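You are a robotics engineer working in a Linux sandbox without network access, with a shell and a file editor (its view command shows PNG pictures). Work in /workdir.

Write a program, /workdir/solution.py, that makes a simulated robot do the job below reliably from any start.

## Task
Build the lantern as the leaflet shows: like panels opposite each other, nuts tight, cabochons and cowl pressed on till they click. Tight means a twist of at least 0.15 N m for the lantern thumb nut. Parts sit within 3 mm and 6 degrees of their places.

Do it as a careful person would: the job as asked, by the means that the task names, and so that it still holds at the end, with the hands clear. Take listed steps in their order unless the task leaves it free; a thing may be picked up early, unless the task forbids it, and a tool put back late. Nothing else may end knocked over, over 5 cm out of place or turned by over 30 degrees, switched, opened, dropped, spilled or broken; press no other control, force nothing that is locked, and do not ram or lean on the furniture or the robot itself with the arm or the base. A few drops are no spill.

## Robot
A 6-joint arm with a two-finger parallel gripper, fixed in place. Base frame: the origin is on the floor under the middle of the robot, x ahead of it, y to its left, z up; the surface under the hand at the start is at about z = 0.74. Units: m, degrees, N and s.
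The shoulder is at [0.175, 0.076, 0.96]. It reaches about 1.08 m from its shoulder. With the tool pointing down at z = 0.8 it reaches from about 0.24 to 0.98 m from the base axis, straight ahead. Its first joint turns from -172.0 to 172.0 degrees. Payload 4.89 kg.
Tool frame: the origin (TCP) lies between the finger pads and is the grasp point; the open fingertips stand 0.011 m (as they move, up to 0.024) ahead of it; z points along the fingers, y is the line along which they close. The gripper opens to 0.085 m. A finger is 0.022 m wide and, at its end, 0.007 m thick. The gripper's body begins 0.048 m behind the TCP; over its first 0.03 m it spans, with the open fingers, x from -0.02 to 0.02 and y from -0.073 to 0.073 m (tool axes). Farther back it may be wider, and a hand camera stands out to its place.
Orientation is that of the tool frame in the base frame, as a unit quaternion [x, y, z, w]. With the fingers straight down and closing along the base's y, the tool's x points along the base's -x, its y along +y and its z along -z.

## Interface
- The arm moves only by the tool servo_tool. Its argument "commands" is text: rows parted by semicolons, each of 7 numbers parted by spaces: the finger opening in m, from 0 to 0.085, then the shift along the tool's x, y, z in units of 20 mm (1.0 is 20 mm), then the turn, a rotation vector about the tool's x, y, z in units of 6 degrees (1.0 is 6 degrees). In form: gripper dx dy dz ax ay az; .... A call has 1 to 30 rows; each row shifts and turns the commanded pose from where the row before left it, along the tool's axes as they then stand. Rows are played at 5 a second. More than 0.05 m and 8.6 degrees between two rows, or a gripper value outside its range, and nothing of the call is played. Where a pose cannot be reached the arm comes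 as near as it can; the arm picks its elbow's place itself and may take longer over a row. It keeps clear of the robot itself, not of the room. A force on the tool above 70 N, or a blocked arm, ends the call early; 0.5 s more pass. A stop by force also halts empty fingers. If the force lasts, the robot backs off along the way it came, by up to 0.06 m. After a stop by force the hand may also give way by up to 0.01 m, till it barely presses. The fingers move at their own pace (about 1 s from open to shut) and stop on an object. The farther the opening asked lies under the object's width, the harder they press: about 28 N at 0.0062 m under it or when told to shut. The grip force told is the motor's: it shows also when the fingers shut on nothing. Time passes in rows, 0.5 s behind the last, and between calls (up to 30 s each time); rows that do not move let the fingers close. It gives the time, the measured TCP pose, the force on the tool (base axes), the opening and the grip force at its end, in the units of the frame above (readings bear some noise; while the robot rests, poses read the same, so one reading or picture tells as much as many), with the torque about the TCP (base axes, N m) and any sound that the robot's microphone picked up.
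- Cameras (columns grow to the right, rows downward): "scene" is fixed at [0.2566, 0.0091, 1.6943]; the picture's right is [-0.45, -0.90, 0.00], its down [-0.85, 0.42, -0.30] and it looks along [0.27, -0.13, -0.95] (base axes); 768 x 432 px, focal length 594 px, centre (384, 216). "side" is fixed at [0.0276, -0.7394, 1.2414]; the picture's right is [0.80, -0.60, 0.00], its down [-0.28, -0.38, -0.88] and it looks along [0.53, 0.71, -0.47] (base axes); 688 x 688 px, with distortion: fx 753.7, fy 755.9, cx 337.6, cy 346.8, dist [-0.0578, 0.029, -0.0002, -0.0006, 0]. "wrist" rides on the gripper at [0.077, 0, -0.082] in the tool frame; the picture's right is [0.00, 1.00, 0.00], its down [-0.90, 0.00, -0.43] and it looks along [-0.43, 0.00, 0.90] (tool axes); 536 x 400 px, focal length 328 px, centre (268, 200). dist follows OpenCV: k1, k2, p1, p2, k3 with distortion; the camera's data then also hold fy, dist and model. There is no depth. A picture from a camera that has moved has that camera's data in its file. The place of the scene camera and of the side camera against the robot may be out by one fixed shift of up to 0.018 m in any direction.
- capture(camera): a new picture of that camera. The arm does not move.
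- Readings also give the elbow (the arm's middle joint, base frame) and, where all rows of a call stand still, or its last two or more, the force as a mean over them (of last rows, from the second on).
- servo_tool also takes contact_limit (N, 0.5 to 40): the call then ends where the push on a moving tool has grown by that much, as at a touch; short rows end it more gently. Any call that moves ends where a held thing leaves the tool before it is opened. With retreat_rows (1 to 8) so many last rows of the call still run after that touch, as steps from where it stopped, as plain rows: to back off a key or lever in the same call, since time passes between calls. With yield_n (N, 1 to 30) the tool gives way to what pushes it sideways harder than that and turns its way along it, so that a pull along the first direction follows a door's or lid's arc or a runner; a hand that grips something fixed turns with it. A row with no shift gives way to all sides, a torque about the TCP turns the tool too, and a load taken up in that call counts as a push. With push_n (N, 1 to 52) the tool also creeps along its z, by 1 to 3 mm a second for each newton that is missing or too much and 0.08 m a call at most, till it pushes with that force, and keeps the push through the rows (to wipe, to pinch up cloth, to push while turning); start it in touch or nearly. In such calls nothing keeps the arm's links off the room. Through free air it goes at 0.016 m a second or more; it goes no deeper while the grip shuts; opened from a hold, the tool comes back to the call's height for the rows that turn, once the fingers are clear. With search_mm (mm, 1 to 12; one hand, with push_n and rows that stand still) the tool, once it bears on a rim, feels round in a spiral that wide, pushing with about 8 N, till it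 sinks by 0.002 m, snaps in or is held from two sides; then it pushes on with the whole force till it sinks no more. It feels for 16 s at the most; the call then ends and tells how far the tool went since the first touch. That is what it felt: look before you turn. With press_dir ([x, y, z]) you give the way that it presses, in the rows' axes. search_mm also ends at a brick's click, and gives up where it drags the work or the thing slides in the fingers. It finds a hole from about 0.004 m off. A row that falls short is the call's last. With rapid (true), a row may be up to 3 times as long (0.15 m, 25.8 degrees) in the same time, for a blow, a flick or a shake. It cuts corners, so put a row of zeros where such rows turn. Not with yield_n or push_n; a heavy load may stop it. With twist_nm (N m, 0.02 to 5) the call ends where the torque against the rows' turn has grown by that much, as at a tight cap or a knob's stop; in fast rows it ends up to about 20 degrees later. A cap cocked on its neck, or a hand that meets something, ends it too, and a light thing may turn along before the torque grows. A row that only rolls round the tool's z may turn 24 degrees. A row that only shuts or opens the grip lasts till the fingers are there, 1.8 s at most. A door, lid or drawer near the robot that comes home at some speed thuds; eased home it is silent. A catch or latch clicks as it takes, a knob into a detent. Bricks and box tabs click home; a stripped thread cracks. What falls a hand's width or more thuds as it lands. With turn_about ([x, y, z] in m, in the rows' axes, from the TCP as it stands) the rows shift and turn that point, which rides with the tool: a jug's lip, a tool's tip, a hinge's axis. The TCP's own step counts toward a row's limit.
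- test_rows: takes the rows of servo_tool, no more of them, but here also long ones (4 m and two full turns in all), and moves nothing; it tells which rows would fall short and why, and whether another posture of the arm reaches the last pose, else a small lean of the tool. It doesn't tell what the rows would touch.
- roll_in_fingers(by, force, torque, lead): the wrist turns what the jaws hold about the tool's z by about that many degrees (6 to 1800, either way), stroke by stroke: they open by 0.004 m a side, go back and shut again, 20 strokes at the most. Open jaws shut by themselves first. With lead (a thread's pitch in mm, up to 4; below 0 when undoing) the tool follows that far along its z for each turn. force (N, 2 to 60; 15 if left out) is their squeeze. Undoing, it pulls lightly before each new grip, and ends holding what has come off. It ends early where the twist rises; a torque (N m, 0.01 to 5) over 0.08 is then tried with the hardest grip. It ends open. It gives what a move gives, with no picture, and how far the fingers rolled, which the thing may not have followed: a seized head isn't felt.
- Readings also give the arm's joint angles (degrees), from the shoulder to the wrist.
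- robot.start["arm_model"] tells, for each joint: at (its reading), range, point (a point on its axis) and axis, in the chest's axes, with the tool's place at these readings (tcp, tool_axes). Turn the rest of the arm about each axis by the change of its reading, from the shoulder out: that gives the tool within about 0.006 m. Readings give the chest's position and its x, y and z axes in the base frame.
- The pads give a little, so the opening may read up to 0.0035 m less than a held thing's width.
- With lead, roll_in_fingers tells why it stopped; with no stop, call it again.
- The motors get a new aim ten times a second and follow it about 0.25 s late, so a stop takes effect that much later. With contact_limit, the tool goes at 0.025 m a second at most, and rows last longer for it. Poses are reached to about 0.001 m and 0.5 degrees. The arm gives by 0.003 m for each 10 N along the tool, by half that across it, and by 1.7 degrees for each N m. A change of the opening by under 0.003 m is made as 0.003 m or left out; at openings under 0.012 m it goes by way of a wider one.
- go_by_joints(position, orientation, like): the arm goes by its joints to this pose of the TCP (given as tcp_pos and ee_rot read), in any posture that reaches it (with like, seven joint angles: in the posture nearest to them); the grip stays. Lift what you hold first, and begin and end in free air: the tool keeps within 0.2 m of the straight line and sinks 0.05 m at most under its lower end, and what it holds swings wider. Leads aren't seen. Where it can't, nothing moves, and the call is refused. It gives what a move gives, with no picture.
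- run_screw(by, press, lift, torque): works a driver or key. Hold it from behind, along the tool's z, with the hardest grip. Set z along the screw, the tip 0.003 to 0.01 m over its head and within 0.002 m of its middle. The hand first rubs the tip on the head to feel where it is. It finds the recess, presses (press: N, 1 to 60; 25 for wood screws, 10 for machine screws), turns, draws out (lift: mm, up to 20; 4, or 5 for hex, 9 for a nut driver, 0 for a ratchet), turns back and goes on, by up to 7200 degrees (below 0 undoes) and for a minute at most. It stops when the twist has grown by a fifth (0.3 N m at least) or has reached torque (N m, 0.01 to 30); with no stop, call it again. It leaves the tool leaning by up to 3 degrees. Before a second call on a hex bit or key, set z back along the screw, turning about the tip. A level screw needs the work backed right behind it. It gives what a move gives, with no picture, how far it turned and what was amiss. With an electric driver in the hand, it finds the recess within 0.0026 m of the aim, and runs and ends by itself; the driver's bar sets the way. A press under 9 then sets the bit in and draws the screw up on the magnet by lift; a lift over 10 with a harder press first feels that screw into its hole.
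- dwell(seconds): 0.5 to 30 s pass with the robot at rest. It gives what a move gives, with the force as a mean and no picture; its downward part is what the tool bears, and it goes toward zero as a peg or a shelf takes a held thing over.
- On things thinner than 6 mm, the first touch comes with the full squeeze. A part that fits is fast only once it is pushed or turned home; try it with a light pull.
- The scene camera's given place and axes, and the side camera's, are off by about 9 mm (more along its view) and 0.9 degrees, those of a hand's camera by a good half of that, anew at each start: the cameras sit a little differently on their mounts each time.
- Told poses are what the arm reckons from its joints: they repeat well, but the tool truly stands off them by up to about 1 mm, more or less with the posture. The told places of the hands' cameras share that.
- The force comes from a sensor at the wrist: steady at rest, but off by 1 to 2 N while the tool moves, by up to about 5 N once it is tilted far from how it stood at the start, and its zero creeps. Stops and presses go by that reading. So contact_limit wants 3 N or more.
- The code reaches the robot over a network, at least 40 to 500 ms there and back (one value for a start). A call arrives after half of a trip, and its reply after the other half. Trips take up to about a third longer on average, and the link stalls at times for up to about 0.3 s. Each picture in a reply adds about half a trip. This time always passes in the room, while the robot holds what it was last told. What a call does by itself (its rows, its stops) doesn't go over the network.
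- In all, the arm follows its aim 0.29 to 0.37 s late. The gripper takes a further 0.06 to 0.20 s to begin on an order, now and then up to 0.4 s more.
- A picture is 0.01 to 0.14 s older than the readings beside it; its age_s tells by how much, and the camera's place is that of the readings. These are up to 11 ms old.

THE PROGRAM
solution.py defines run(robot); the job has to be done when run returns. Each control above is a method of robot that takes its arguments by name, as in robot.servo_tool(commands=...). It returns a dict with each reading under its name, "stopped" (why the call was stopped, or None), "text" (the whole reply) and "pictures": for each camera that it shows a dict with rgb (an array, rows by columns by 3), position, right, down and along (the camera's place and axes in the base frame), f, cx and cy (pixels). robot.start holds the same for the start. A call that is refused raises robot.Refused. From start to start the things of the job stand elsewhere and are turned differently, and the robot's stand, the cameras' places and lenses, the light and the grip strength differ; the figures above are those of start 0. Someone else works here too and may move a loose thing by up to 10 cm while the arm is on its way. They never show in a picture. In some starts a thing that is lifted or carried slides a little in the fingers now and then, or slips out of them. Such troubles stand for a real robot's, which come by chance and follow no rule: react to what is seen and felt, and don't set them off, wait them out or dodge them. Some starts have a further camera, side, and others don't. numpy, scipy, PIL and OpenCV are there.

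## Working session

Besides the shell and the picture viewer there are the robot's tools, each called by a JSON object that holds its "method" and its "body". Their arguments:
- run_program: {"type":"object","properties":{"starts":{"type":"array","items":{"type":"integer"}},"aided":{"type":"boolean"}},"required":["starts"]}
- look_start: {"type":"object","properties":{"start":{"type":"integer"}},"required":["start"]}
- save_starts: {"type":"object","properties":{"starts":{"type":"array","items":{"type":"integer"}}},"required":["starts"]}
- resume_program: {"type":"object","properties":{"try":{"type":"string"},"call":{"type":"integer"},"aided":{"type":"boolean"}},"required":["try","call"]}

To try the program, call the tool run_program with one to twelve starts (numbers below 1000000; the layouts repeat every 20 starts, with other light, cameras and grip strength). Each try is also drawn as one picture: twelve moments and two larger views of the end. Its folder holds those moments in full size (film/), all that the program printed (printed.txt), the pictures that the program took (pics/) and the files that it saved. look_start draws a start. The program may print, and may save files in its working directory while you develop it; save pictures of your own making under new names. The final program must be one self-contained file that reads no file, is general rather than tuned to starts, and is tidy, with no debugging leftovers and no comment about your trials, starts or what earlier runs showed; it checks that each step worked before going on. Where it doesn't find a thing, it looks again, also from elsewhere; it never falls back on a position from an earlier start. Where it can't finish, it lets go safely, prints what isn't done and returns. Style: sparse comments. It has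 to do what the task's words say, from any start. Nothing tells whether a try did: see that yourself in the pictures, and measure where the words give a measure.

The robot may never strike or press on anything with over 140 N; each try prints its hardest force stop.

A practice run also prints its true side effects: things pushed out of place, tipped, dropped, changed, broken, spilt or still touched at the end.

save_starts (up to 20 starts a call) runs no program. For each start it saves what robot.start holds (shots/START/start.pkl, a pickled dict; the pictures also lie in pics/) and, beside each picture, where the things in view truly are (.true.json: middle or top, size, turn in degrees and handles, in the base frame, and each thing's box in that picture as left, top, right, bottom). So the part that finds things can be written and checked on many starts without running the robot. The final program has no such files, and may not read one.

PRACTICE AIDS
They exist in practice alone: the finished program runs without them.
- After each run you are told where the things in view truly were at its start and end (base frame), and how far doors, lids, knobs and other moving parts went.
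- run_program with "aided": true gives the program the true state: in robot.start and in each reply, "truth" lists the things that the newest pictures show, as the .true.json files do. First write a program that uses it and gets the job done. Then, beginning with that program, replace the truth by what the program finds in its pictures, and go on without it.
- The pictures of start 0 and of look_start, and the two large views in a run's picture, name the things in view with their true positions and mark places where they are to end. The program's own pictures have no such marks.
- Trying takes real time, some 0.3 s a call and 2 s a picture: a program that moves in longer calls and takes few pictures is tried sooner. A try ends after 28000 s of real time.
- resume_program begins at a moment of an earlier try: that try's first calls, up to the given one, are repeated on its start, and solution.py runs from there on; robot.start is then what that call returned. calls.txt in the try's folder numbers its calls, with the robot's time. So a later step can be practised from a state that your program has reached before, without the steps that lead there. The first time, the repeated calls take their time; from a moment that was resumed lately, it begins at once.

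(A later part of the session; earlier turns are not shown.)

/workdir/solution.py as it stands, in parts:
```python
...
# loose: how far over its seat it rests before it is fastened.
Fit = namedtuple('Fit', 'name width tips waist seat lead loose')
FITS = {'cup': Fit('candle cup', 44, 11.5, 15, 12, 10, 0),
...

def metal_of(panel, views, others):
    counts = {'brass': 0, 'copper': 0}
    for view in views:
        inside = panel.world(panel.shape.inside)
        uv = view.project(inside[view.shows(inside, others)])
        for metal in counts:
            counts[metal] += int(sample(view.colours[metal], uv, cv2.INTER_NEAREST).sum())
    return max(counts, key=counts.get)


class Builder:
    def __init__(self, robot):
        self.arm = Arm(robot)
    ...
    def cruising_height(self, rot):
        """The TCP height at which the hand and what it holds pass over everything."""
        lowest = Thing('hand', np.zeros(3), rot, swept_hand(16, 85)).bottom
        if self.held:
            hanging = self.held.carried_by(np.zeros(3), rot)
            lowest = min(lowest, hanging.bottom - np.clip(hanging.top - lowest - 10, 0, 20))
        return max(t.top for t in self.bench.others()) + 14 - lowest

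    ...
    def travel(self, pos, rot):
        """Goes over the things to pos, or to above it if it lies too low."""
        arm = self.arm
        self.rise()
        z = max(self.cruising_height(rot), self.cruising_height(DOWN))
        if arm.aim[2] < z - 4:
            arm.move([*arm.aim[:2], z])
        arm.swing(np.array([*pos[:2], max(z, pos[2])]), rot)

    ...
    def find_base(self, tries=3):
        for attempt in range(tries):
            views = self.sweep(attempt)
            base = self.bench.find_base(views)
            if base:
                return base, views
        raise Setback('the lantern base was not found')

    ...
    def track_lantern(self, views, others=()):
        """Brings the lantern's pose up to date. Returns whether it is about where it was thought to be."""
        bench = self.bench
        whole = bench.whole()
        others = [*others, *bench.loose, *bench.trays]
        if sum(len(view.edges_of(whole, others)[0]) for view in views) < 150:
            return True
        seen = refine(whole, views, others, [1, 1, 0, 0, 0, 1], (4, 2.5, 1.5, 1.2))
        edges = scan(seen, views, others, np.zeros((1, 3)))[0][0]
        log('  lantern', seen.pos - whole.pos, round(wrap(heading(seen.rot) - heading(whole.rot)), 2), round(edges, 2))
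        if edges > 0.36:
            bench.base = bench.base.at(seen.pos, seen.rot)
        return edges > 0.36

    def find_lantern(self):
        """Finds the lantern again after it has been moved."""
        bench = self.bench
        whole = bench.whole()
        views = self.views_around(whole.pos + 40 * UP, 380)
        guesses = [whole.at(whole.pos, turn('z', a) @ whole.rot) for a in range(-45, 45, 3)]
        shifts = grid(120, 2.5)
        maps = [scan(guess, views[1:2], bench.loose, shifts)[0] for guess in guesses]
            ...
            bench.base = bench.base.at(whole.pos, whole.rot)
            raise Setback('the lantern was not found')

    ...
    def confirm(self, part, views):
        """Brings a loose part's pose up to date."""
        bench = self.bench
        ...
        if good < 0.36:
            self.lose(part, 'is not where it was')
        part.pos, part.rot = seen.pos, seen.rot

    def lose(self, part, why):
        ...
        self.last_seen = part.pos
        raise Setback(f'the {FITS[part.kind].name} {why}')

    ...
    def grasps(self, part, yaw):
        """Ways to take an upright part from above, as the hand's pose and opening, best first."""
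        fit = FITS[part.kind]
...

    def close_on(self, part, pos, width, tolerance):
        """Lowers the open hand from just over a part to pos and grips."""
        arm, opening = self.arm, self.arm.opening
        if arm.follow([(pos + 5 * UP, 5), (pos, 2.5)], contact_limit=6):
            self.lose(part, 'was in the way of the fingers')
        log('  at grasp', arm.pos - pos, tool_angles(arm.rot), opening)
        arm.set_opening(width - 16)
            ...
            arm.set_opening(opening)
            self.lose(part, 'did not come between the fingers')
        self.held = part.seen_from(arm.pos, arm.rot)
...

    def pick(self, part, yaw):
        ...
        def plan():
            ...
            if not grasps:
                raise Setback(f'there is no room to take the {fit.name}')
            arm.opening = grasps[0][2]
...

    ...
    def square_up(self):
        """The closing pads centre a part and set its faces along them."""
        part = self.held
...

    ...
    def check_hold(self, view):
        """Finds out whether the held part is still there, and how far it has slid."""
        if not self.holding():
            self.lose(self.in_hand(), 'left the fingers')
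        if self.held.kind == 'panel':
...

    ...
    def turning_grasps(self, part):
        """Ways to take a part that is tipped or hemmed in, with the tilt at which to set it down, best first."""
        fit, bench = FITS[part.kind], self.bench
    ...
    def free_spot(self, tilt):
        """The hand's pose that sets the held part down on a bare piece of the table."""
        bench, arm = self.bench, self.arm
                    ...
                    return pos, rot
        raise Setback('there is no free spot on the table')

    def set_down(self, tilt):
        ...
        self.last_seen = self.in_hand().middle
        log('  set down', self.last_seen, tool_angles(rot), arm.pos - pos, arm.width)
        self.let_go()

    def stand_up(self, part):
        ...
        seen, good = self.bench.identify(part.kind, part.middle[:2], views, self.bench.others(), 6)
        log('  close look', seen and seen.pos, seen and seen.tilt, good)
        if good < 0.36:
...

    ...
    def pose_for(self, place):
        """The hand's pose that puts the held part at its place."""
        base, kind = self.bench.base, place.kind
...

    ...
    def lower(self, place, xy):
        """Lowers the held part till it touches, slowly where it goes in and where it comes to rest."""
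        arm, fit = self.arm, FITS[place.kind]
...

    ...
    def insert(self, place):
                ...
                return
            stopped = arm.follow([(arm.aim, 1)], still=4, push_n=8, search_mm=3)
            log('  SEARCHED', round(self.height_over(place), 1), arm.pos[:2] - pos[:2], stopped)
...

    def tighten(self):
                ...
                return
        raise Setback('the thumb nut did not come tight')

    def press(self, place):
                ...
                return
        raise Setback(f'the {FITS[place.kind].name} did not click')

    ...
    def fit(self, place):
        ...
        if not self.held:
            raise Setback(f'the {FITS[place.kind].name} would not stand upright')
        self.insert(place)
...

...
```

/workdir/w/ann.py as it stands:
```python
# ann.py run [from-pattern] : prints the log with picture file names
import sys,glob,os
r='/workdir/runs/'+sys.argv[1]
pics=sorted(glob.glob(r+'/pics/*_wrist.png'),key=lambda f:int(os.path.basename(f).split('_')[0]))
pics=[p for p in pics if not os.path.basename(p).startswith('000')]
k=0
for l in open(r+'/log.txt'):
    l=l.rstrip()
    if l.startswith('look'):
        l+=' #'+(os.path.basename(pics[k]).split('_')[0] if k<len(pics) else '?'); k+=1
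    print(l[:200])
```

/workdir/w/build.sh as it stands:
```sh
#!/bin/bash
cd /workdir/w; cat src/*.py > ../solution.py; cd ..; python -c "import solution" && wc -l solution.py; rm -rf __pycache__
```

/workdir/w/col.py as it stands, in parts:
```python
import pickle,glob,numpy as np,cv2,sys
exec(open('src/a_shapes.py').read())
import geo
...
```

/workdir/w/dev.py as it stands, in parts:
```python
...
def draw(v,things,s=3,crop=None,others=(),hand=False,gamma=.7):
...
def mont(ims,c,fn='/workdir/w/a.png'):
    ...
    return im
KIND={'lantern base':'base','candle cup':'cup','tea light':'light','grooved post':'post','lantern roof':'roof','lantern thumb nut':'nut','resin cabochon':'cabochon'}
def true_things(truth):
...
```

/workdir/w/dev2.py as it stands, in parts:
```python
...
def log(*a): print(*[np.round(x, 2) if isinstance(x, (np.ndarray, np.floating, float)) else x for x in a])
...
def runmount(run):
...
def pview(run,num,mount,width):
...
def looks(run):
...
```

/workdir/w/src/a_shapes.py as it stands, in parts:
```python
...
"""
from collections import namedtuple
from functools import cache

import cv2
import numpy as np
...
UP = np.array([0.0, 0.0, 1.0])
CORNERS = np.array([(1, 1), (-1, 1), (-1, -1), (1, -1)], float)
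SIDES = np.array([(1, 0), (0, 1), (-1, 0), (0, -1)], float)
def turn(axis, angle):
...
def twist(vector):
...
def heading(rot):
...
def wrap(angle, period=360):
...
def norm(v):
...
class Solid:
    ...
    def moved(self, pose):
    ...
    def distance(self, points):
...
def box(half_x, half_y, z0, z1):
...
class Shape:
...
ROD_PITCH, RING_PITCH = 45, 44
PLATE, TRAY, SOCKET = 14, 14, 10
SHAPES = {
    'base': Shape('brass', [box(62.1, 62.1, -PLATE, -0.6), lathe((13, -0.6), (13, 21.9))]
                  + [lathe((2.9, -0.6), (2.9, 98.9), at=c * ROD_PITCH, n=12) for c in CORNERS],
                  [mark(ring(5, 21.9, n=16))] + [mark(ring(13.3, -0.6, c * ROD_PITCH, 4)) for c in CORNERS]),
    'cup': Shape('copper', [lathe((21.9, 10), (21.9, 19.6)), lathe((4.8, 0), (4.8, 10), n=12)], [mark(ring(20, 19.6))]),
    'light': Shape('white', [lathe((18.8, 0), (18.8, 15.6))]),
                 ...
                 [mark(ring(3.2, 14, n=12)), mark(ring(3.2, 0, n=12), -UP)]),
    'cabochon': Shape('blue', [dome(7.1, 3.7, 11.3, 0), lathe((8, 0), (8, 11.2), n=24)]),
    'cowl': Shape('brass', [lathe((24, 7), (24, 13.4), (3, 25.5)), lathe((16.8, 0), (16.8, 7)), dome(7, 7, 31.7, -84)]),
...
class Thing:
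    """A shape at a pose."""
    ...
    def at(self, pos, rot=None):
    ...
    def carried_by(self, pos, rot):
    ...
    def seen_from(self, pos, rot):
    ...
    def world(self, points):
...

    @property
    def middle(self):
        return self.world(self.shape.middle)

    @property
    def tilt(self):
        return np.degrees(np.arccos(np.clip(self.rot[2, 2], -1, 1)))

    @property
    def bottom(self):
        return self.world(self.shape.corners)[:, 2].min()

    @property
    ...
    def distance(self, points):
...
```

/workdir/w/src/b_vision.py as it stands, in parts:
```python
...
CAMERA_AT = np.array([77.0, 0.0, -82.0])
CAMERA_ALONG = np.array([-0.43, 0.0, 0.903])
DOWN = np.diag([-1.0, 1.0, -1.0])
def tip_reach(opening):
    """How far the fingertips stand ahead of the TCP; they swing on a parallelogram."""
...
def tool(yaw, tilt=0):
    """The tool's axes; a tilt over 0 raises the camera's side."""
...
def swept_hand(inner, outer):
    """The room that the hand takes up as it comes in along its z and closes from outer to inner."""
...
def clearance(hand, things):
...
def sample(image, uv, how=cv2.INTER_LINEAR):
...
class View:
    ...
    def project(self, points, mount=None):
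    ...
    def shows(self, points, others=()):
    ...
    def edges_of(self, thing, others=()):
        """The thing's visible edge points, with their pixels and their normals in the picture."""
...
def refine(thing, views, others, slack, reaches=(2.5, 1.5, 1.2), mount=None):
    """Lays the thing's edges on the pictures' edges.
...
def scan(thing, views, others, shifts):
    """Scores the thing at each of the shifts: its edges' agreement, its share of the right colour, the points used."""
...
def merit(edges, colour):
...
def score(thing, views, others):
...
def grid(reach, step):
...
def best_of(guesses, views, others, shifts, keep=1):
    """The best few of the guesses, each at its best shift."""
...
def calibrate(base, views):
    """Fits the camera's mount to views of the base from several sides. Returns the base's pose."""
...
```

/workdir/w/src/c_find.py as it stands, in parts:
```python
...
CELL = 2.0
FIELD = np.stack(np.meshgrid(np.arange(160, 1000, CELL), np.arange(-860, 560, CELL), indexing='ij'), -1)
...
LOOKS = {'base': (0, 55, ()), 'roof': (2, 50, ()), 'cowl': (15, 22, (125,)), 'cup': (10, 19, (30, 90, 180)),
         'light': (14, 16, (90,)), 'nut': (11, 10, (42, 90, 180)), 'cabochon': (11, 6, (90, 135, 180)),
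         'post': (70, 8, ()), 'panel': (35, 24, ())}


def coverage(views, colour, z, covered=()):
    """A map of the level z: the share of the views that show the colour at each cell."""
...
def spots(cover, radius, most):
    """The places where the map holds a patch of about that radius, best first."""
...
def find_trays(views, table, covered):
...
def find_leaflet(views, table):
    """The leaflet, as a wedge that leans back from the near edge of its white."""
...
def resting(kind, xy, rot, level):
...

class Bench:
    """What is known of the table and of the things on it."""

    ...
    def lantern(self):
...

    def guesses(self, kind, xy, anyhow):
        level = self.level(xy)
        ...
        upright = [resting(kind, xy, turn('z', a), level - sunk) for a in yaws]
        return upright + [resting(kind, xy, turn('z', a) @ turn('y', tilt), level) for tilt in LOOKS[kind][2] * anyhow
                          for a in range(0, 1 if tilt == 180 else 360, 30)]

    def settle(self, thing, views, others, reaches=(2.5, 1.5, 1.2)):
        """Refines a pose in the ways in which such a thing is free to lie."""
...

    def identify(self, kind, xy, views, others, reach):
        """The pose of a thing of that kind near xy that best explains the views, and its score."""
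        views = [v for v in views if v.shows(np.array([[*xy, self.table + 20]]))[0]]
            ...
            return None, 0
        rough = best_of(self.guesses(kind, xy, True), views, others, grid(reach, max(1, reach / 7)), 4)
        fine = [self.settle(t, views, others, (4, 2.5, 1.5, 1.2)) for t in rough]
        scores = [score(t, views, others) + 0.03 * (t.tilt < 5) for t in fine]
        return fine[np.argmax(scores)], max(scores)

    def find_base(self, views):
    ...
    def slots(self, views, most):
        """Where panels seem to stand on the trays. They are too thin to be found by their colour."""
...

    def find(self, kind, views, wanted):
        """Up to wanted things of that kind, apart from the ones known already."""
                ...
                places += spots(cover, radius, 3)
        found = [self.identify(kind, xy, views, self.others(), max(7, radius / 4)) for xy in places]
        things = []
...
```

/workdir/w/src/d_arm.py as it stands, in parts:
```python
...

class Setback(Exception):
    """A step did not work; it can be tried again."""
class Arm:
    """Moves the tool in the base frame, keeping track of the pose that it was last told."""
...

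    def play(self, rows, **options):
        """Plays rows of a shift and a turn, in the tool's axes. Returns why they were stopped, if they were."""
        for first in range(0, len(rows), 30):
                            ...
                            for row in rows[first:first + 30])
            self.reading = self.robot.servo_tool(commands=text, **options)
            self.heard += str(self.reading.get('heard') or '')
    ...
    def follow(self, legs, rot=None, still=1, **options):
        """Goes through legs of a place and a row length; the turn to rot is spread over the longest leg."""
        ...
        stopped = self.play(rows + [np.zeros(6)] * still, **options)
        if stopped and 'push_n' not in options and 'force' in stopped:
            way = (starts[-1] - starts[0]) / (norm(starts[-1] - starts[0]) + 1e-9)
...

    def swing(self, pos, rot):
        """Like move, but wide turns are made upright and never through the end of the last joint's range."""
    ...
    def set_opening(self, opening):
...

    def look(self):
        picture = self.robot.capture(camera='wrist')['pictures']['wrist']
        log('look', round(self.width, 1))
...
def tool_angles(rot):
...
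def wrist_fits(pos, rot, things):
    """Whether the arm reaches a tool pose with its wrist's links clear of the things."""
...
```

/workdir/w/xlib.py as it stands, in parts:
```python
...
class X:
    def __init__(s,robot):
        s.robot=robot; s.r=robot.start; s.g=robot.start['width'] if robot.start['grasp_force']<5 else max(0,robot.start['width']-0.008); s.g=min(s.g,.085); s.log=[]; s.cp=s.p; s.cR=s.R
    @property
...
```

```bash
cd /workdir/w; cp -r src src_011; python - <<'E'
import re
def sub(f,a,b):
    s=open(f).read(); assert s.count(a)==1,(f,a,s.count(a)); open(f,'w').write(s.replace(a,b))
sub('src/a_shapes.py','from collections import namedtuple\nfrom functools import cache\n','from collections import namedtuple\nfrom functools import cache\nfrom itertools import islice, product\n')
f='src/c_find.py'
sub(f,"""         'post': (70, 8, ()), 'panel': (35, 24, ())}
""","""         'post': (70, 8, (90,)), 'panel': (35, 24, ())}
SURE = 0.47
""")
sub(f,"""        return upright + [resting(kind, xy, turn('z', a) @ turn('y', tilt), level) for tilt in LOOKS[kind][2] * anyhow
                          for a in range(0, 1 if tilt == 180 else 360, 30)]
""","""        leans = range(0, 180, 6) if kind == 'post' else range(0, 360, 30)
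        return upright + [resting(kind, xy, turn('z', a) @ turn('y', tilt), level)
                          for tilt in LOOKS[kind][2] * tipped for a in ([0] if tilt == 180 else leans)]
""")
sub(f,"def guesses(self, kind, xy, anyhow):","def guesses(self, kind, xy, tipped):")
sub(f,"""    def identify(self, kind, xy, views, others, reach):
""","""    def way_up(self, thing, views, others):
        \"\"\"A nut's boss shows only faintly, so a nut that fits nearly as well upside down is so.\"\"\"
        if thing.kind != 'nut' or 8 < thing.tilt < 172:
            return thing
        poses = [resting('nut', thing.middle[:2], turn('y', tilt), thing.bottom) for tilt in (0, 180)]
        upright, flipped = (self.settle(best_of([p], views, others, grid(3, 0.6))[0], views, others) for p in poses)
        log('  way up', round(score(upright, views, others) - score(flipped, views, others), 2))
        return upright if score(upright, views, others) - score(flipped, views, others) > 0.12 else flipped

    def identify(self, kind, xy, views, others, reach, tipped=True):
""")
sub(f,"best_of(self.guesses(kind, xy, True), views","best_of(self.guesses(kind, xy, tipped), views")
sub(f,"        return fine[np.argmax(scores)], max(scores)\n","        return self.way_up(fine[np.argmax(scores)], views, others), max(scores)\n")
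s=open(f).read()
i=s.index("    def find(self, kind, views, wanted):")
s=s[:i]+'''    def patches(self, kind, views, height, radius, most):
        """Where the kind's colour shows on the table, the trays or the roof, apart from the things that are known."""
        colour = SHAPES[kind].colour
        covered = [t for t in self.others() + self.scenery
                   if t.kind not in ('tray', 'base', 'roof') or t.shape.colour == colour]
        cover = [coverage(views, colour, self.table + z + height, covered) for z in (0, TRAY)]
        places = spots(np.maximum(*cover), radius, most)
        for roof in (t for t in self.lantern() if t.kind == 'roof'):
            on_top = [t for t in self.lantern() if t.top > roof.pos[2] + 8 and t.kind not in ('base', 'roof')]
            cover = coverage(views, colour, roof.pos[2] + height, on_top) * (norm(FIELD - roof.pos[:2]) < 75)
            places += spots(cover, radius, 3)
        return places

    def sightings(self, kind, views, wanted):
        """Rounds of poses and scores; a lying post looks so unlike a standing one that it has its own round."""
        height, radius, _ = LOOKS[kind]
        most = 2 * wanted + 3
        places = self.slots(views, most) if kind == 'panel' else self.patches(kind, views, height, radius, most)
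        yield [self.identify(kind, xy, views, self.others(), max(7, radius / 4), kind != 'post') for xy in places]
        if kind == 'post':
            yield [self.identify(kind, xy, views, self.others(), 24) for xy in self.patches(kind, views, 12, 24, 4)]

    def take_stock(self, kind, views, wanted):
        """Adds up to wanted things of that kind to the loose ones."""
        for found in self.sightings(kind, views, wanted) if wanted > 0 else []:
            for thing, good in sorted(found, key=lambda f: -f[1]):
                gaps = [norm(thing.middle - t.middle) for t in self.others() if t.kind == kind and good > SURE]
                log('  found', kind, thing.pos, round(thing.tilt), round(good, 2), round(min(gaps, default=99))) if good > 0.3 else 0
                if good > SURE and min(gaps, default=99) > max(12, LOOKS[kind][1]):
                    thing.metal = metal_of(thing, views, self.others()) if kind == 'panel' else None
                    self.loose.append(thing)
                    wanted -= 1
                    if not wanted:
                        return

    def map_table(self, views):
        trays = find_trays(views, self.table, self.lantern() + self.scenery)
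        if len(trays) >= len(self.trays):
            self.trays = trays
        bare = (coverage(views, 'green', self.table) > 0.45).astype(np.uint8)
        self.elbow_room = CELL * cv2.distanceTransform(np.pad(bare, 1), cv2.DIST_L2, 5)[1:-1, 1:-1]


'''
s=s.replace('''class Bench:
''','''def metal_of(panel, views, others):
    counts = {'brass': 0, 'copper': 0}
    for view in views:
        inside = panel.world(panel.shape.inside)
        uv = view.project(inside[view.shows(inside, others)])
        for metal in counts:
            counts[metal] += int(sample(view.colours[metal], uv, cv2.INTER_NEAREST).sum())
    return max(counts, key=counts.get)


class Bench:
''')
open(f,'w').write(s)

f='src/d_arm.py'
sub(f,'''    def play(self, rows, **options):
''','''    @property
    def force(self):
        return np.array(self.reading['ft_force'])

    def call(self, control, **arguments):
        try:
            return getattr(self.robot, control)(**arguments)
        except self.robot.Refused as refusal:
            raise Setback(f'the robot refused: {refusal}') from refusal

    def play(self, rows, **options):
''')
sub(f,"self.robot.servo_tool(commands=text, **options)","self.call('servo_tool', commands=text, **options)")
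sub(f,"self.robot.capture(camera='wrist')","self.call('capture', camera='wrist')")
s=open(f).read()
i=s.index("        if stopped and 'push_n' not in options"); j=s.index("    def swing(")
s=s[:i]+'''        if stopped and 'contact_limit' in options and rot is None:
            way = (starts[-1] - starts[0]) / (norm(starts[-1] - starts[0]) + 1e-9)
            self.aim = starts[0] + way * (way @ (self.pos - starts[0]))
            if norm(self.aim - self.pos) > 3:
                self.take_up()
        elif stopped:
            self.take_up()
        else:
            self.aim, self.aim_rot = starts[-1], now
        return stopped

    def take_up(self):
        self.aim, self.aim_rot = self.pos, self.rot

    def move(self, pos, rot=None, step=45, **options):
        """A move through free air. Its last row is short, which makes it end true."""
        pos = np.asarray(pos, float)
        for _ in range(2):
            way = pos - self.aim
            legs = [(pos - 2 * way / norm(way), step), (pos, step)] if norm(way) > 10 else [(pos, step)]
            stopped = self.follow(legs, rot, **options)
            if stopped:
                raise Setback(stopped)
            if norm(self.pos - pos) < 2.5:
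                self.aim = (self.aim + self.pos) / 2
                lag = Rotation.from_matrix(self.aim_rot.T @ self.rot).as_rotvec(degrees=True)
                self.aim_rot = self.aim_rot @ twist(lag / 2)
                return
            log('  MISSED', self.pos - pos, self.force)
            self.take_up()
            if norm(self.force) > 12:
                break
        raise Setback('the arm did not get there')

    def creep(self, pos, rot=None):
        """A move near things, which ends at a touch."""
        self.move(pos, rot, step=12, contact_limit=8)

    def push(self, force, **options):
        """Pushes along the fingers, then takes the load off the arm."""
        before = self.force[2]
        stopped = self.play([np.zeros(6)] * 8, push_n=force, **options)
        log('  pushed', force, options, self.pos - self.aim, self.force, self.heard, (stopped or '')[:60])
        if not stopped:
            self.play([np.r_[0, 0, -GIVE * max(0, self.force[2] - before), 0, 0, 0], np.zeros(6)])
        self.take_up()

'''+s[j:]
s=s.replace('''class Setback(Exception):''','''GIVE = 0.3  # mm per N along the tool


class Setback(Exception):''')
s=s.replace('''    def look(self):''','''    def screw(self, torque):
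        """Turns a nut down for a while. Returns whether the twist rose to the torque."""
        self.reading = self.call('roll_in_fingers', by=1440, force=15, torque=torque, lead=1.0)
        self.take_up()
        self.opening = min(85, self.width)
        log('  rolled', self.reading.get('fingers rolled'), self.reading['stopped'], self.pos, tool_angles(self.rot), self.reading['t'])
        return 'twist' in (self.reading['stopped'] or '')

    def look(self):''')
open(f,'w').write(s)
E
cat > src/e_job.py <<'E'
# ---------------------------------------------------------------- the job

# width: between the pads; tips: the fingertips' height over the foot; waist: the height of the middle of the band
# that the pads hold; seat: the foot's height over the base plate; lead: how far over its seat it begins to go in;
# loose: how far over its seat it rests before it is fastened.
Fit = namedtuple('Fit', 'name width tips waist seat lead loose')
FITS = {'cup': Fit('candle cup', 44, 11.5, 15, 12, 10, 0),
        'light': Fit('tea light', 38, 9.5, 8, 24, 8, 0),
        'post': Fit('post', 16, 56, 66, -4, 103, 0),
        'panel': Fit('panel', 1.2, 57, 68, 0, 84, 0),
        'roof': Fit('roof', 42, 6, 14, 84, 15, 0),
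        'nut': Fit('thumb nut', 24, 2, 9, 86, 13, 6),
        'cabochon': Fit('cabochon', 16, 3.3, 6, 87, 2.5, 1.3),
        'cowl': Fit('cowl', 48, 2.5, 10, 99.7, 7.5, 1.6)}
SYMMETRY = {'post': 90, 'panel': 180, 'roof': 90}
TILTS = (-27, 66)
TIGHT = 0.22  # N m
SLIDE = 26  # the most that a part can slide in the fingers and still be held
FLOOR = Shape('green', [box(900, 900, -50, 0)])


def seat(kind, xy=(0, 0), yaw=0, metal=None):
    place = Thing(kind, [*xy, FITS[kind].seat], turn('z', yaw))
    place.metal = metal
    return place


def leaflet_steps():
    steps = [seat('cup'), seat('light')] + [seat('post', c * ROD_PITCH) for c in CORNERS]
    steps += [seat('panel', SIDES[i] * ROD_PITCH, 90 * (i + 1), ('brass', 'copper')[i % 2]) for i in (0, 2, 1, 3)]
    steps += [seat('roof')] + [seat('nut', CORNERS[i] * ROD_PITCH) for i in (0, 2, 1, 3)]
    return steps + [seat('cabochon', s * RING_PITCH) for s in SIDES] + [seat('cowl')]


class Builder:
    def __init__(self, robot):
        self.arm = Arm(robot)
        self.bench = Bench()
        self.steps = leaflet_steps()
        self.held = self.held_width = self.taken_at = None
        self.last_seen = None
        self.setbacks = 0

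    # ---- getting about

    def obstacles(self, than=None):
        return self.bench.others(than) + self.bench.scenery

    def floor(self):
        return Thing('table', [500, 0, self.bench.table], None, FLOOR)

    def target(self, place):
        return place.carried_by(self.bench.base.pos, self.bench.base.rot)

    def in_hand(self):
        return self.held.carried_by(self.arm.pos, self.arm.rot)

    def cruising_height(self, rot):
        """The TCP height at which the hand and what it holds pass over everything."""
        lowest = Thing('hand', np.zeros(3), rot, swept_hand(16, 85)).bottom
        if self.held:
            hanging = self.held.carried_by(np.zeros(3), rot)
            lowest = min(lowest, hanging.bottom - np.clip(hanging.top - lowest - 10, 0, 20))
        return max([t.top for t in self.bench.others()] + [self.bench.table]) + 14 - lowest

    def rise(self):
        arm = self.arm
        z = self.cruising_height(arm.aim_rot)
        if arm.aim[2] < z - 1:
            arm.move([*arm.aim[:2], z], step=25)

    def travel(self, pos, rot):
        """Goes over the things to pos, or to above it if it lies too low."""
        arm = self.arm
        self.rise()
        z = max(self.cruising_height(rot), self.cruising_height(DOWN))
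        if arm.aim[2] < z - 4:
            arm.move([*arm.aim[:2], z])
        arm.swing(np.array([*pos[:2], max(z, pos[2])]), rot)

    def view_of(self, point, distance, yaw, tilt=0, aside=0):
        rot, scenery = tool(yaw, tilt), self.bench.scenery
        pos = point - rot @ (CAMERA_AT + distance * CAMERA_ALONG + [0, aside, 0])
        for _ in range(20):
            if clearance(Thing('hand', pos, rot, swept_hand(85, 85)), scenery) > 25 and wrist_fits(pos, rot, scenery):
                break
            pos[:2] += 15 * np.sign(500 - norm(pos[:2])) * pos[:2] / norm(pos[:2])
        self.travel(pos, rot)
        return self.arm.look()

    def views_around(self, point, distance):
        self.arm.opening = 85
        yaws = (65, 0, -75) if tool_angles(self.arm.aim_rot)[0] > 0 else (-75, 0, 65)
        return [self.view_of(point, distance, yaw) for yaw in yaws]

    # ---- looking

    def sweep(self, shift):
        arm, views = self.arm, []
        arm.opening = 85
        height = self.bench.table + 340
        arm.move([*arm.aim[:2], height])
        stations = [(y + 45 * shift, (i + shift) % 2) for i, y in enumerate(range(-540, 200, 120))]
        for y, far in stations[::1 if arm.aim[1] < -200 else -1]:
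            arm.swing(np.array([420 + 170 * far, y, height]), tool(0, 18 * far))
            views.append(arm.look())
        return views

    def find_base(self):
        for shift in range(3):
            views = self.sweep(shift)
            base = self.bench.find_base(views)
            if base:
                return base, views
        raise Setback('the lantern base was not found')

    def survey(self):
        bench = self.bench
        bench.base, views = self.find_base()
        bench.scenery = find_leaflet(views, bench.table)
        views += [self.view_of(bench.base.pos + 30 * UP, *station) for station in (
            (270, 0, 20, 60), (230, 70, 0, -30), (230, 0, -14), (230, -80, 0, 30), (320, -110, 12))]
        bench.base = calibrate(bench.base, views)
        log('mount', self.arm.mount, bench.base.pos, heading(bench.base.rot))
        bench.table = bench.base.pos[2] - PLATE
        bench.scenery = find_leaflet(views, bench.table)
        bench.map_table(views)
        for kind in ('roof', 'post', 'panel', 'cowl', 'cup', 'light', 'nut', 'cabochon'):
            bench.take_stock(kind, views, self.missing(kind))
        posts = [t.pos for t in bench.loose if t.kind == 'post']
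        if posts and bench.trays and self.missing('post') + self.missing('panel'):
            rack = min(bench.trays, key=lambda t: norm(t.pos - posts[0]))
            views = self.views_around(rack.pos + 30 * UP, 300)
            for kind in ('post', 'panel'):
                bench.take_stock(kind, views, self.missing(kind))

    def missing(self, kind):
        return sum(s.kind == kind for s in self.steps) - sum(t.kind == kind for t in self.bench.loose)

    def part_for(self, place):
        """A loose part for the place. Looks round where one went missing and, if none is known, all over the table."""
        bench, kind = self.bench, place.kind
        if self.last_seen is not None and self.missing(kind):
            views = self.views_around(np.array([*self.last_seen[:2], bench.table + TRAY]), 280)
            bench.take_stock(kind, views, self.missing(kind))
        self.last_seen = None
        for shift in range(4):
            parts = [t for t in bench.loose if t.kind == kind and t.metal == place.metal]
            if parts:
                return min(parts, key=lambda t: (t.tilt > 8, norm(t.pos - bench.base.pos)))
            if shift < 3:
                views = self.sweep(shift)
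                bench.map_table(views)
                bench.take_stock(kind, views, self.missing(kind))
        raise Setback(f'no {FITS[kind].name} was found')

    def track_lantern(self, views, others=()):
        """Brings the lantern's pose up to date. Returns whether it is about where it was thought to be."""
        bench = self.bench
        whole = bench.whole()
        others = [*others, *bench.loose, *bench.trays]
        if sum(len(view.edges_of(whole, others)[0]) for view in views) < 150:
            return True
        seen = refine(whole, views, others, [1, 1, 0, 0, 0, 1], (4, 2.5, 1.5, 1.2))
        edges = scan(seen, views, others, np.zeros((1, 3)))[0][0]
        log('  lantern', seen.pos, heading(seen.rot), (seen.pos - whole.pos)[:2], round(wrap(heading(seen.rot) - heading(whole.rot)), 2), round(edges, 2))
        if edges > 0.36:
            bench.base = bench.base.at(seen.pos, seen.rot)
        return edges > 0.36

    def find_lantern(self):
        """Finds the lantern again after it has been moved."""
        bench, arm = self.bench, self.arm
        whole, shifts = bench.whole(), grid(120, 2.5)
        views = [self.view_of(whole.pos + 40 * UP, 380, yaw) for yaw in (-40, 0, 40)]
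        others = [self.held.carried_by(view.hand.pos, view.hand.rot) for view in views if self.held]
        guesses = [whole.at(whole.pos, turn('z', a) @ whole.rot) for a in range(-45, 45, 3)]
        best = max(((edges.max(), guess.at(guess.pos + shifts[edges.argmax()])) for guess in guesses
                    for edges in scan(guess, views, bench.loose + others, shifts)[:1]), key=lambda b: b[0])[1]
        bench.base = bench.base.at(best.pos, best.rot)
        if not self.track_lantern(views, others):
            bench.base = bench.base.at(whole.pos, whole.rot)
            raise Setback('the lantern was not found')

    def part_at(self, place, views):
        """The part that the views show at the place or a little over it, if any."""
        part, rises = self.target(place), np.arange(-1, min(FITS[place.kind].lead, SLIDE) + 2, 0.5)
        merits = merit(*scan(part, views, self.bench.others(), rises[:, None] * UP)[:2]) - 0.002 * rises
        log('  in place', rises[merits.argmax()], round(merits.max(), 2), round(merits[2], 2))
        return part.at(part.pos + rises[merits.argmax()] * UP) if merits.max() > 0.3 else None

    def inspect(self, place):
        """Looks at the place from one side, and from all round if that leaves a doubt."""
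        arm, target = self.arm, self.target(place)
        arm.opening = max(arm.opening, 60)
        rot = tool(tool_angles(arm.aim_rot)[0])
        self.travel([*target.pos[:2], target.top + 75] + rot @ [10, 45, 0], rot)
        views = [arm.look()]
        part = self.part_at(place, views) if self.track_lantern(views, [target]) else None
        if part and self.is_seated(part, place):
            return part
        views = self.views_around(target.middle, 220)
        if not self.track_lantern(views):
            self.find_lantern()
        return self.part_at(place, views)

    def is_seated(self, part, place):
        return part.pos[2] - self.target(place).pos[2] < 2.5

    def confirm(self, part, views):
        """Brings a loose part's pose up to date."""
        bench = self.bench
        others = bench.others(part)
        seen = bench.settle(best_of([part], views, others, grid(4, 0.8))[0], views, others)
        good = min(score(seen, [view], others) for view in views)
        log('  confirm', part.kind, seen.pos, seen.pos - part.pos, round(seen.tilt, 1), round(good, 2))
        if good < 0.36:
            self.lose(part, 'is not where it was')
        if part in bench.loose:
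            seen = bench.way_up(seen, views, others)
        part.pos, part.rot = seen.pos, seen.rot
        if part.tilt > 8:
            raise Setback(f'the {FITS[part.kind].name} does not stand upright')

    def lose(self, part, why):
        if part in self.bench.loose:
            self.bench.loose.remove(part)
        self.last_seen = part.pos
        raise Setback(f'the {FITS[part.kind].name} {why}')

    # ---- taking

    def grasps(self, part):
        """Ways to take an upright part from above, as the hand's pose and opening, best first."""
        fit = FITS[part.kind]
        if part.kind in ('post', 'panel'):
            yaws, waist = wrap(heading(part.rot) + np.arange(0, 360, SYMMETRY[part.kind])), 5
        else:
            yaws, waist = range(-165, 166, 15), fit.waist
        pos = np.array([*part.world(waist * UP)[:2], part.pos[2] + fit.tips + tip_reach(fit.width)])
        obstacles = [t for t in self.obstacles(part) if t.top > part.pos[2] + fit.tips - 1]
        found = []
        for yaw, spare in product(yaws, (12,) if part.kind == 'panel' else (12, 6)):
            room = clearance(Thing('hand', pos, tool(yaw), swept_hand(fit.width, fit.width + spare)), obstacles)
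            if room > 1 and wrist_fits(pos, tool(yaw), self.bench.scenery):
                cost = abs(yaw - wrap(heading(self.bench.base.rot), 90)) / 30 - min(room, 7) - spare / 5
                found.append((cost, pos, tool(yaw), fit.width + spare))
        return [g[1:] for g in sorted(found, key=lambda g: g[0])]

    def close_on(self, part, pos, width, tolerance):
        """Lowers the open hand from just over a part to pos and grips."""
        arm, opening = self.arm, self.arm.opening
        if arm.follow([(pos + 5 * UP, 5), (pos, 2.5)], contact_limit=6):
            self.lose(part, 'was in the way of the fingers')
        log('  at grasp', arm.pos - pos, tool_angles(arm.rot), opening)
        arm.set_opening(width - 16)
        if abs(arm.width - width) > tolerance or arm.width < 0.5:
            log('  width', arm.width)
            arm.set_opening(opening)
            self.lose(part, 'did not come between the fingers')
        self.held, self.held_width = part.seen_from(arm.pos, arm.rot), arm.width
        self.taken_at = pos, arm.aim_rot
        if part in self.bench.loose:
            self.bench.loose.remove(part)

    def pick(self, part):
        arm, fit = self.arm, FITS[part.kind]

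        def plan():
            grasps = self.grasps(part)
            if not grasps:
                raise Setback(f'there is no room to take the {fit.name}')
            arm.opening = grasps[0][2]
            return grasps[0][:2]

        pos, rot = plan()
        above = part.top + 10 + tip_reach(fit.width)
        views = []
        # A panel seen edge on tells little, so it is looked at from either side.
        for station in [(20, 55, 0), (20, -55, 0)] if part.kind == 'panel' else [(0, 0, -70)]:
            self.travel(pos + rot @ station, rot)
            views.append(arm.look())
        self.confirm(part, views)
        pos, rot = plan()
        if part.kind == 'panel' or abs(tool_angles(rot)[0] - tool_angles(arm.aim_rot)[0]) > 5:
            self.travel(pos, rot)
        if part.kind != 'panel':
            arm.creep([*pos[:2], above], rot)
            self.confirm(part, views + [arm.look()])
            pos, rot = plan()
            if abs(tool_angles(rot)[0] - tool_angles(arm.aim_rot)[0]) > 5:
                self.travel(pos, rot)
        arm.creep([*pos[:2], above - 4], rot)
        self.close_on(part, pos, fit.width, 2.5)
        self.square_up()

    def square_up(self):
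        """The closing pads centre a part and set its faces along them."""
        part = self.held
        x = part.world(FITS[part.kind].waist * UP)[0]
        self.held = part.at([x, 0, part.pos[2]], DOWN @ turn('z', heading(DOWN @ part.rot) * (part.kind == 'roof')))
        log('  held', self.held.pos, self.arm.width, self.arm.reading['grasp_force'])

    def lift(self):
        self.arm.move(self.arm.aim + 14 * UP, step=5, contact_limit=12)
        self.rise()

    def holding(self):
        return self.held is not None and abs(self.arm.width - self.held_width) < min(2, 0.6 * self.held_width)

    def check_hold(self, view):
        """Finds out whether the held part is still there, and how far it has slid."""
        if not self.holding():
            self.lose(self.in_hand(), 'left the fingers')
        if self.held.kind == 'panel':
            return
        part, others, slides = self.in_hand(), self.bench.others(), np.arange(-3, SLIDE, 0.5)
        edges = scan(part, [view], others, -slides[:, None] * UP)[0]
        slide = slides[edges.argmax()]
        log('  hold', round(edges[6], 2), slide, round(edges.max(), 2))
        if abs(slide) > 1.6 and edges.max() > edges[slides == 0][0] + 0.05:
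            part = refine(part.at(part.pos - slide * UP), [view], others, [0.1, 0.1, 2, 0, 0, 0])
            self.held = part.seen_from(self.arm.pos, self.arm.rot)
            log('  SLID', self.held.pos)

    def let_go(self):
        arm = self.arm
        if arm.opening < arm.width + 1:
            arm.set_opening(arm.width + 9)
        self.held = None
        arm.move(arm.aim + 30 * UP, step=10)

    def set_down(self, pos, rot):
        arm = self.arm
        self.travel(pos, rot)
        arm.follow([(pos + 8 * UP, 5), (pos - 3 * UP, 1.5)], contact_limit=4)
        self.last_seen = self.in_hand().middle
        log('  set down', self.last_seen, tool_angles(rot), arm.pos - pos, arm.width)
        self.let_go()

    # ---- parts that lie badly

    def turns(self, part):
        """Ways to hold and turn a part: the hand's yaw, its tilt before and after, and whether it grips squarely."""
        axis, options = part.rot[:, 2], []
        rests = [t for t in (0, *LOOKS[part.kind][2]) if t < part.tilt - 15 or t == 0]
        for yaw in wrap(np.degrees(np.arctan2(axis[1], axis[0])) + np.arange(0, 360, 15)):
            across = tool(yaw)[:, 1]
            square = abs(across @ axis) < 0.1
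            lean = np.degrees(np.arctan2(np.cross(UP, axis) @ across, axis[2]))
            for tilt in {*TILTS, -18, -8, 0, 15, 30, 42, 55, np.clip(round(lean), *TILTS)}:
                ends = [(200, tilt)]
                for rest, sign in product(rests * int(square), (1, -1)):
                    wanted = tilt + wrap(sign * rest - lean)
                    # The cup can't stand on its peg, so it has to come upright in an upright hand.
                    end = 0 if part.kind == 'cup' and not rest else np.clip(wanted, *TILTS)
                    if abs(wanted - end) < (9 if rest or part.kind not in ('cup', 'post') else 3.5):
                        ends.append((rest + 2 * abs(wanted - end), end))
                cost, end = min(ends)
                options.append((cost + abs(tilt) / 8 + abs(end) / 8 + abs(yaw) / 30, yaw, tilt, end, square))
        return [option[1:] for option in sorted(options)]

    def turning_grasps(self, part):
        """Ways to take a part that is tipped or hemmed in, with the tilt at which to set it down, best first."""
        waist, obstacles = part.world(FITS[part.kind].waist * UP), self.obstacles(part) + [self.floor()]
        for yaw, tilt, end, square in self.turns(part):
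            rot = tool(yaw, tilt)
            span = (part.world(part.shape.corners) - waist) @ rot[:, 1]
            width = round(np.ptp(span))
            if width > 76 or not wrist_fits(waist, rot, obstacles):
                continue
            shape = swept_hand(width, width + 8)
            for depth, aside in product((10, 7, 5, 3.5, 2, 0.5)[:None if square else -1], (0, -3.5, 3.5, -6.5, 6.5)):
                pos = waist + rot @ [aside, (span.max() + span.min()) / 2, depth - tip_reach(width)]
                hand = Thing('hand', pos, rot, shape)
                turned = part.seen_from(pos, rot).carried_by(np.zeros(3), tool(0, end))
                if (hand.bottom > part.bottom + 1 and hand.at(np.zeros(3), tool(0, end)).bottom > turned.bottom + 0.5
                        and clearance(hand, obstacles) > 1):
                    log('  turning', round(part.tilt), yaw, tilt, end, square, depth, aside, width)
                    yield pos, rot, width, end
                    break

    def free_spot(self, tilt):
        """The hand's pose that sets the held part down on a bare piece of the table."""
        bench, margin = self.bench, self.held.shape.reach + 38
        cells = FIELD[::8, ::8][bench.elbow_room[::8, ::8] > margin]
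        for xy in cells[np.argsort(norm(cells - self.arm.aim[:2]))]:
            if any(t.distance(np.array([[*xy, t.bottom + 4]]))[0] < margin for t in self.obstacles()):
                continue
            for yaw in (0, -30, 30, -60, 60, -90, 90):
                rot = tool(yaw, tilt)
                part = self.held.carried_by(np.zeros(3), rot)
                pos = np.array([*(xy - part.middle[:2]), bench.table - part.bottom])
                behind = pos[:2] - np.outer([70, 140, 210], rot[:2, 2])
                index = ((behind - FIELD[0, 0]) / CELL).astype(int).clip(0, np.array(FIELD.shape[:2]) - 1)
                if (bench.elbow_room[index[:, 0], index[:, 1]].min() > 25
                        and wrist_fits(pos, rot, self.obstacles() + [self.floor()])
                        and clearance(Thing('hand', pos, rot, swept_hand(16, 85)), self.obstacles()) > 12):
                    return pos, rot
        raise Setback('there is no free spot on the table')

    def stand_up(self, part):
        """Moves a part to a free spot, turned as near to upright as one grip allows. An upright cup is kept in hand."""
        arm, bench = self.arm, self.bench
        views = self.views_around(part.middle, 200)
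        bench.loose.remove(part)
        seen, good = bench.identify(part.kind, part.middle[:2], views, bench.others(), 6)
        log('  close look', seen and seen.pos, seen and seen.tilt, good)
        if good < 0.36:
            self.lose(part, 'is not where it was')
        seen.metal = part.metal
        bench.loose.append(seen)
        if seen.tilt < 8 and self.grasps(seen):
            return
        # After a setback another grasp is tried.
        grasps = list(islice(self.turning_grasps(seen), self.setbacks + 1))
        if not grasps:
            raise Setback(f'there is no room to take the {FITS[part.kind].name}')
        pos, rot, width, end = grasps[-1]
        arm.opening = width + 8
        self.travel(pos, rot)
        arm.creep(pos + (seen.top - seen.bottom + 8) * UP, rot)
        self.close_on(seen, pos, width, max(3, width - 9))
        if seen.kind == 'cup' and self.held.carried_by(pos, DOWN).tilt < 8:
            self.square_up()
        else:
            self.lift()
            self.set_down(*self.free_spot(end))

    def fetch(self, place):
        for _ in range(6):
            part = self.part_for(place)
            if part.tilt > 8 or not self.grasps(part):
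                self.stand_up(part)
            else:
                self.pick(part)
            if self.held:
                return self.lift()
        raise Setback(f'the {FITS[place.kind].name} would not stand upright')

    # ---- putting in

    def pose_for(self, place):
        """The hand's pose that puts the held part at its place."""
        target, width = self.target(place), FITS[place.kind].width
        if place.kind in SYMMETRY:
            yaws = tool_angles(target.rot @ self.held.rot.T)[0] + np.arange(0, 360, SYMMETRY[place.kind])
        else:
            yaws = heading(target.rot) + np.arange(0, 360, 45)
        found = []
        for yaw in wrap(yaws):
            rot = tool(yaw)
            pos = target.pos - rot @ self.held.pos
            hand = Thing('hand', pos, rot, swept_hand(width, width + 9))
            room = clearance(hand, [t for t in self.obstacles() if t.top > hand.bottom - 1])
            cost = abs(yaw - tool_angles(self.arm.aim_rot)[0]) / 45 + abs(yaw) / 90 - min(room, 6)
            found.append((cost + 50 * (not wrist_fits(pos, rot, self.bench.scenery)), pos, rot))
        return min(found, key=lambda f: f[0])[1:]

    def height_over(self, place):
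        return self.in_hand().pos[2] - self.target(place).pos[2]

    def bring(self, place):
        """Brings the held part to just over its place."""
        arm, fit = self.arm, FITS[place.kind]
        for _ in range(3):
            pos, rot = self.pose_for(place)
            self.travel(pos + (fit.lead + 23) * UP, rot)
            view = arm.look()
            self.check_hold(view)
            if self.track_lantern([view], [self.in_hand()]):
                break
            self.find_lantern()
        pos, rot = self.pose_for(place)
        arm.swing(np.array([*pos[:2], arm.aim[2]]), rot) if abs(tool_angles(rot)[0] - tool_angles(arm.aim_rot)[0]) > 5 else None
        arm.creep(pos + (fit.lead + (24 if place.kind == 'panel' else 6)) * UP, rot)
        log('  over', arm.pos - pos, tool_angles(rot))

    def lower(self, place):
        """Lowers the held part till it touches, slowly where it goes in and where it comes to rest."""
        arm, fit = self.arm, FITS[place.kind]
        last = height = self.height_over(place)
        legs, end, xy = [], fit.loose - 3, arm.aim[:2]
        for z, step in ((fit.lead + 3, 3), (fit.lead - 5, 1.5), (fit.loose + 7, 5), (end, 1.5)):
            if max(z, end) < last - 0.5:
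                last = max(z, end)
                legs.append((np.array([*xy, arm.pos[2] - height + last]), step))
        stopped = arm.follow(legs, contact_limit=6) if legs else None
        log('  lowered', round(self.height_over(place), 1), arm.pos[:2] - xy, arm.force, (stopped or '')[:50], arm.heard)

    def has_arrived(self, place):
        fit = FITS[place.kind]
        if not self.holding():
            self.lose(self.in_hand(), 'left the fingers')
        if self.height_over(place) > fit.loose + 1.3:
            self.check_hold(self.arm.look())
        return self.height_over(place) < fit.loose + 1.3

    def insert(self, place):
        self.arm.heard = ''
        for _ in range(3):
            self.lower(place)
            # How far a panel has slid can't be seen in the hand; it is judged once the hand is off it.
            if self.has_arrived(place) or place.kind == 'panel' and self.height_over(place) < SLIDE and not self.setbacks:
                return
            self.arm.push(8, search_mm=3)
        if not self.has_arrived(place) and not (place.kind == 'panel' and self.height_over(place) < SLIDE):
            raise Setback(f'the {FITS[place.kind].name} did not go in')

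    def tighten(self):
        if not any(self.arm.screw(TIGHT) for _ in range(4)):
            raise Setback('the thumb nut did not come tight')

    def press(self, place):
        """Presses till a click is heard; without one, a light pull tells whether the part is fast."""
        arm = self.arm
        for force, options in ((24, {}), (30, {'search_mm': 2.5})):
            arm.push(force, **options)
            log('  height', self.height_over(place), arm.force)
            if 'snap' in arm.heard or 'click' in arm.heard:
                return
        if not arm.follow([(arm.aim + 5 * UP, 1)], contact_limit=4) or not self.holding():
            raise Setback(f'the {FITS[place.kind].name} did not click')

    # ---- the whole

    def recover(self):
        """Backs the hand out. A part that turns out to be stuck is let go, not pulled."""
        arm = self.arm
        if self.held and not self.holding():
            self.last_seen = self.in_hand().pos
            self.held = None
        arm.move(arm.aim + 3 * UP)
        if arm.follow([(arm.aim + 15 * UP, 3)], contact_limit=8) and self.held:
            self.let_go()
        self.rise()

    def fit(self, place):
        """Does one step. After a setback it goes on from whatever it then finds at the place."""
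        self.setbacks, tried, fastened = 0, False, False
        for _ in range(9):
            try:
                part = self.inspect(place) if tried and not self.held else None
                if part and self.is_seated(part, place) and (fastened or not FITS[place.kind].loose):
                    return
                if part:
                    self.pick(part)
                else:
                    if tried and not self.held:
                        self.last_seen, tried = self.target(place).pos, False
                    if not self.held:
                        self.fetch(place)
                    self.bring(place)
                tried, fastened = True, False
                self.insert(place)
                if place.kind == 'nut':
                    self.tighten()
                elif FITS[place.kind].loose:
                    self.press(place)
                fastened = True
                self.let_go()
            except Setback as setback:
                print('Setback:', setback)
                log('SETBACK', setback, self.arm.reading['t'])
                self.setbacks += 1
                self.recover()
        raise Setback(f'the {FITS[place.kind].name} could not be fitted')

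    def build(self):
        self.survey()
        while self.steps:
            log('==', self.steps[0].kind, self.arm.reading['t'])
            self.fit(self.steps[0])
            self.bench.fitted.append(self.steps.pop(0))

    def withdraw(self):
        """Puts a held part back where it was taken and clears the hand."""
        self.recover()
        if self.held:
            self.set_down(*self.taken_at)
        self.rise()


def run(robot):
    builder = Builder(robot)
    for stage in (builder.build, builder.withdraw):
        try:
            stage()
        except Setback as setback:
            print('Stopped:', setback)
    left = [FITS[step.kind].name for step in builder.steps]
    print('Not fitted: ' + ', '.join(left) if left else 'The lantern is built.')
E
./build.sh
cat > t11.py <<'E'
exec(open('/workdir/w/dev2.py').read())
run='011_start15'
mount,base=runmount(run)
B=Builder.__new__(Builder); B.bench=b=Bench(); B.steps=leaflet_steps(); B.held=None; B.setbacks=0
vs=[pview(run,n,mount,w) for n,w in looks(run)[:12]]
b.base=base; b.table=base.pos[2]-14; b.scenery=find_leaflet(vs,b.table); b.map_table(vs)
print([(t.pos,heading(t.rot),t.shape.corners.max(0)) for t in b.trays])
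b.fitted=B.steps[:14]
cv=[pview(run,n,mount,85) for n in ('360','362','364')]
t=time.time(); seen,good=b.identify('nut',np.array([485.4,-108]),cv,b.others(),6); print(seen.pos,seen.tilt,seen.rot[:,2],good,time.time()-t)
t=time.time(); g=list(islice(B.turning_grasps(seen),6)); print(time.time()-t)
mont([draw(v,[seen]+b.trays,5,(seen.middle,50)) for v in cv],3)
E
python t11.py
```

```text
1434 solution.py
[(array([ 517.8 , -446.77,  754.37]), np.float64(2.779166698455811), array([141.65, 122.47,   0.  ])), (array([531.  ,  14.  , 754.37]), np.float64(89.99999999999999), array([119., 112.,   0.]))]
[ 485.18 -104.61  746.06] 48.432600972013105 [ 0.2  -0.72  0.66] 0.6806980103961737 0.33797669410705566
  turning 48 -89.21 0 0 False 10 -6.5 25
32.757558822631836
```

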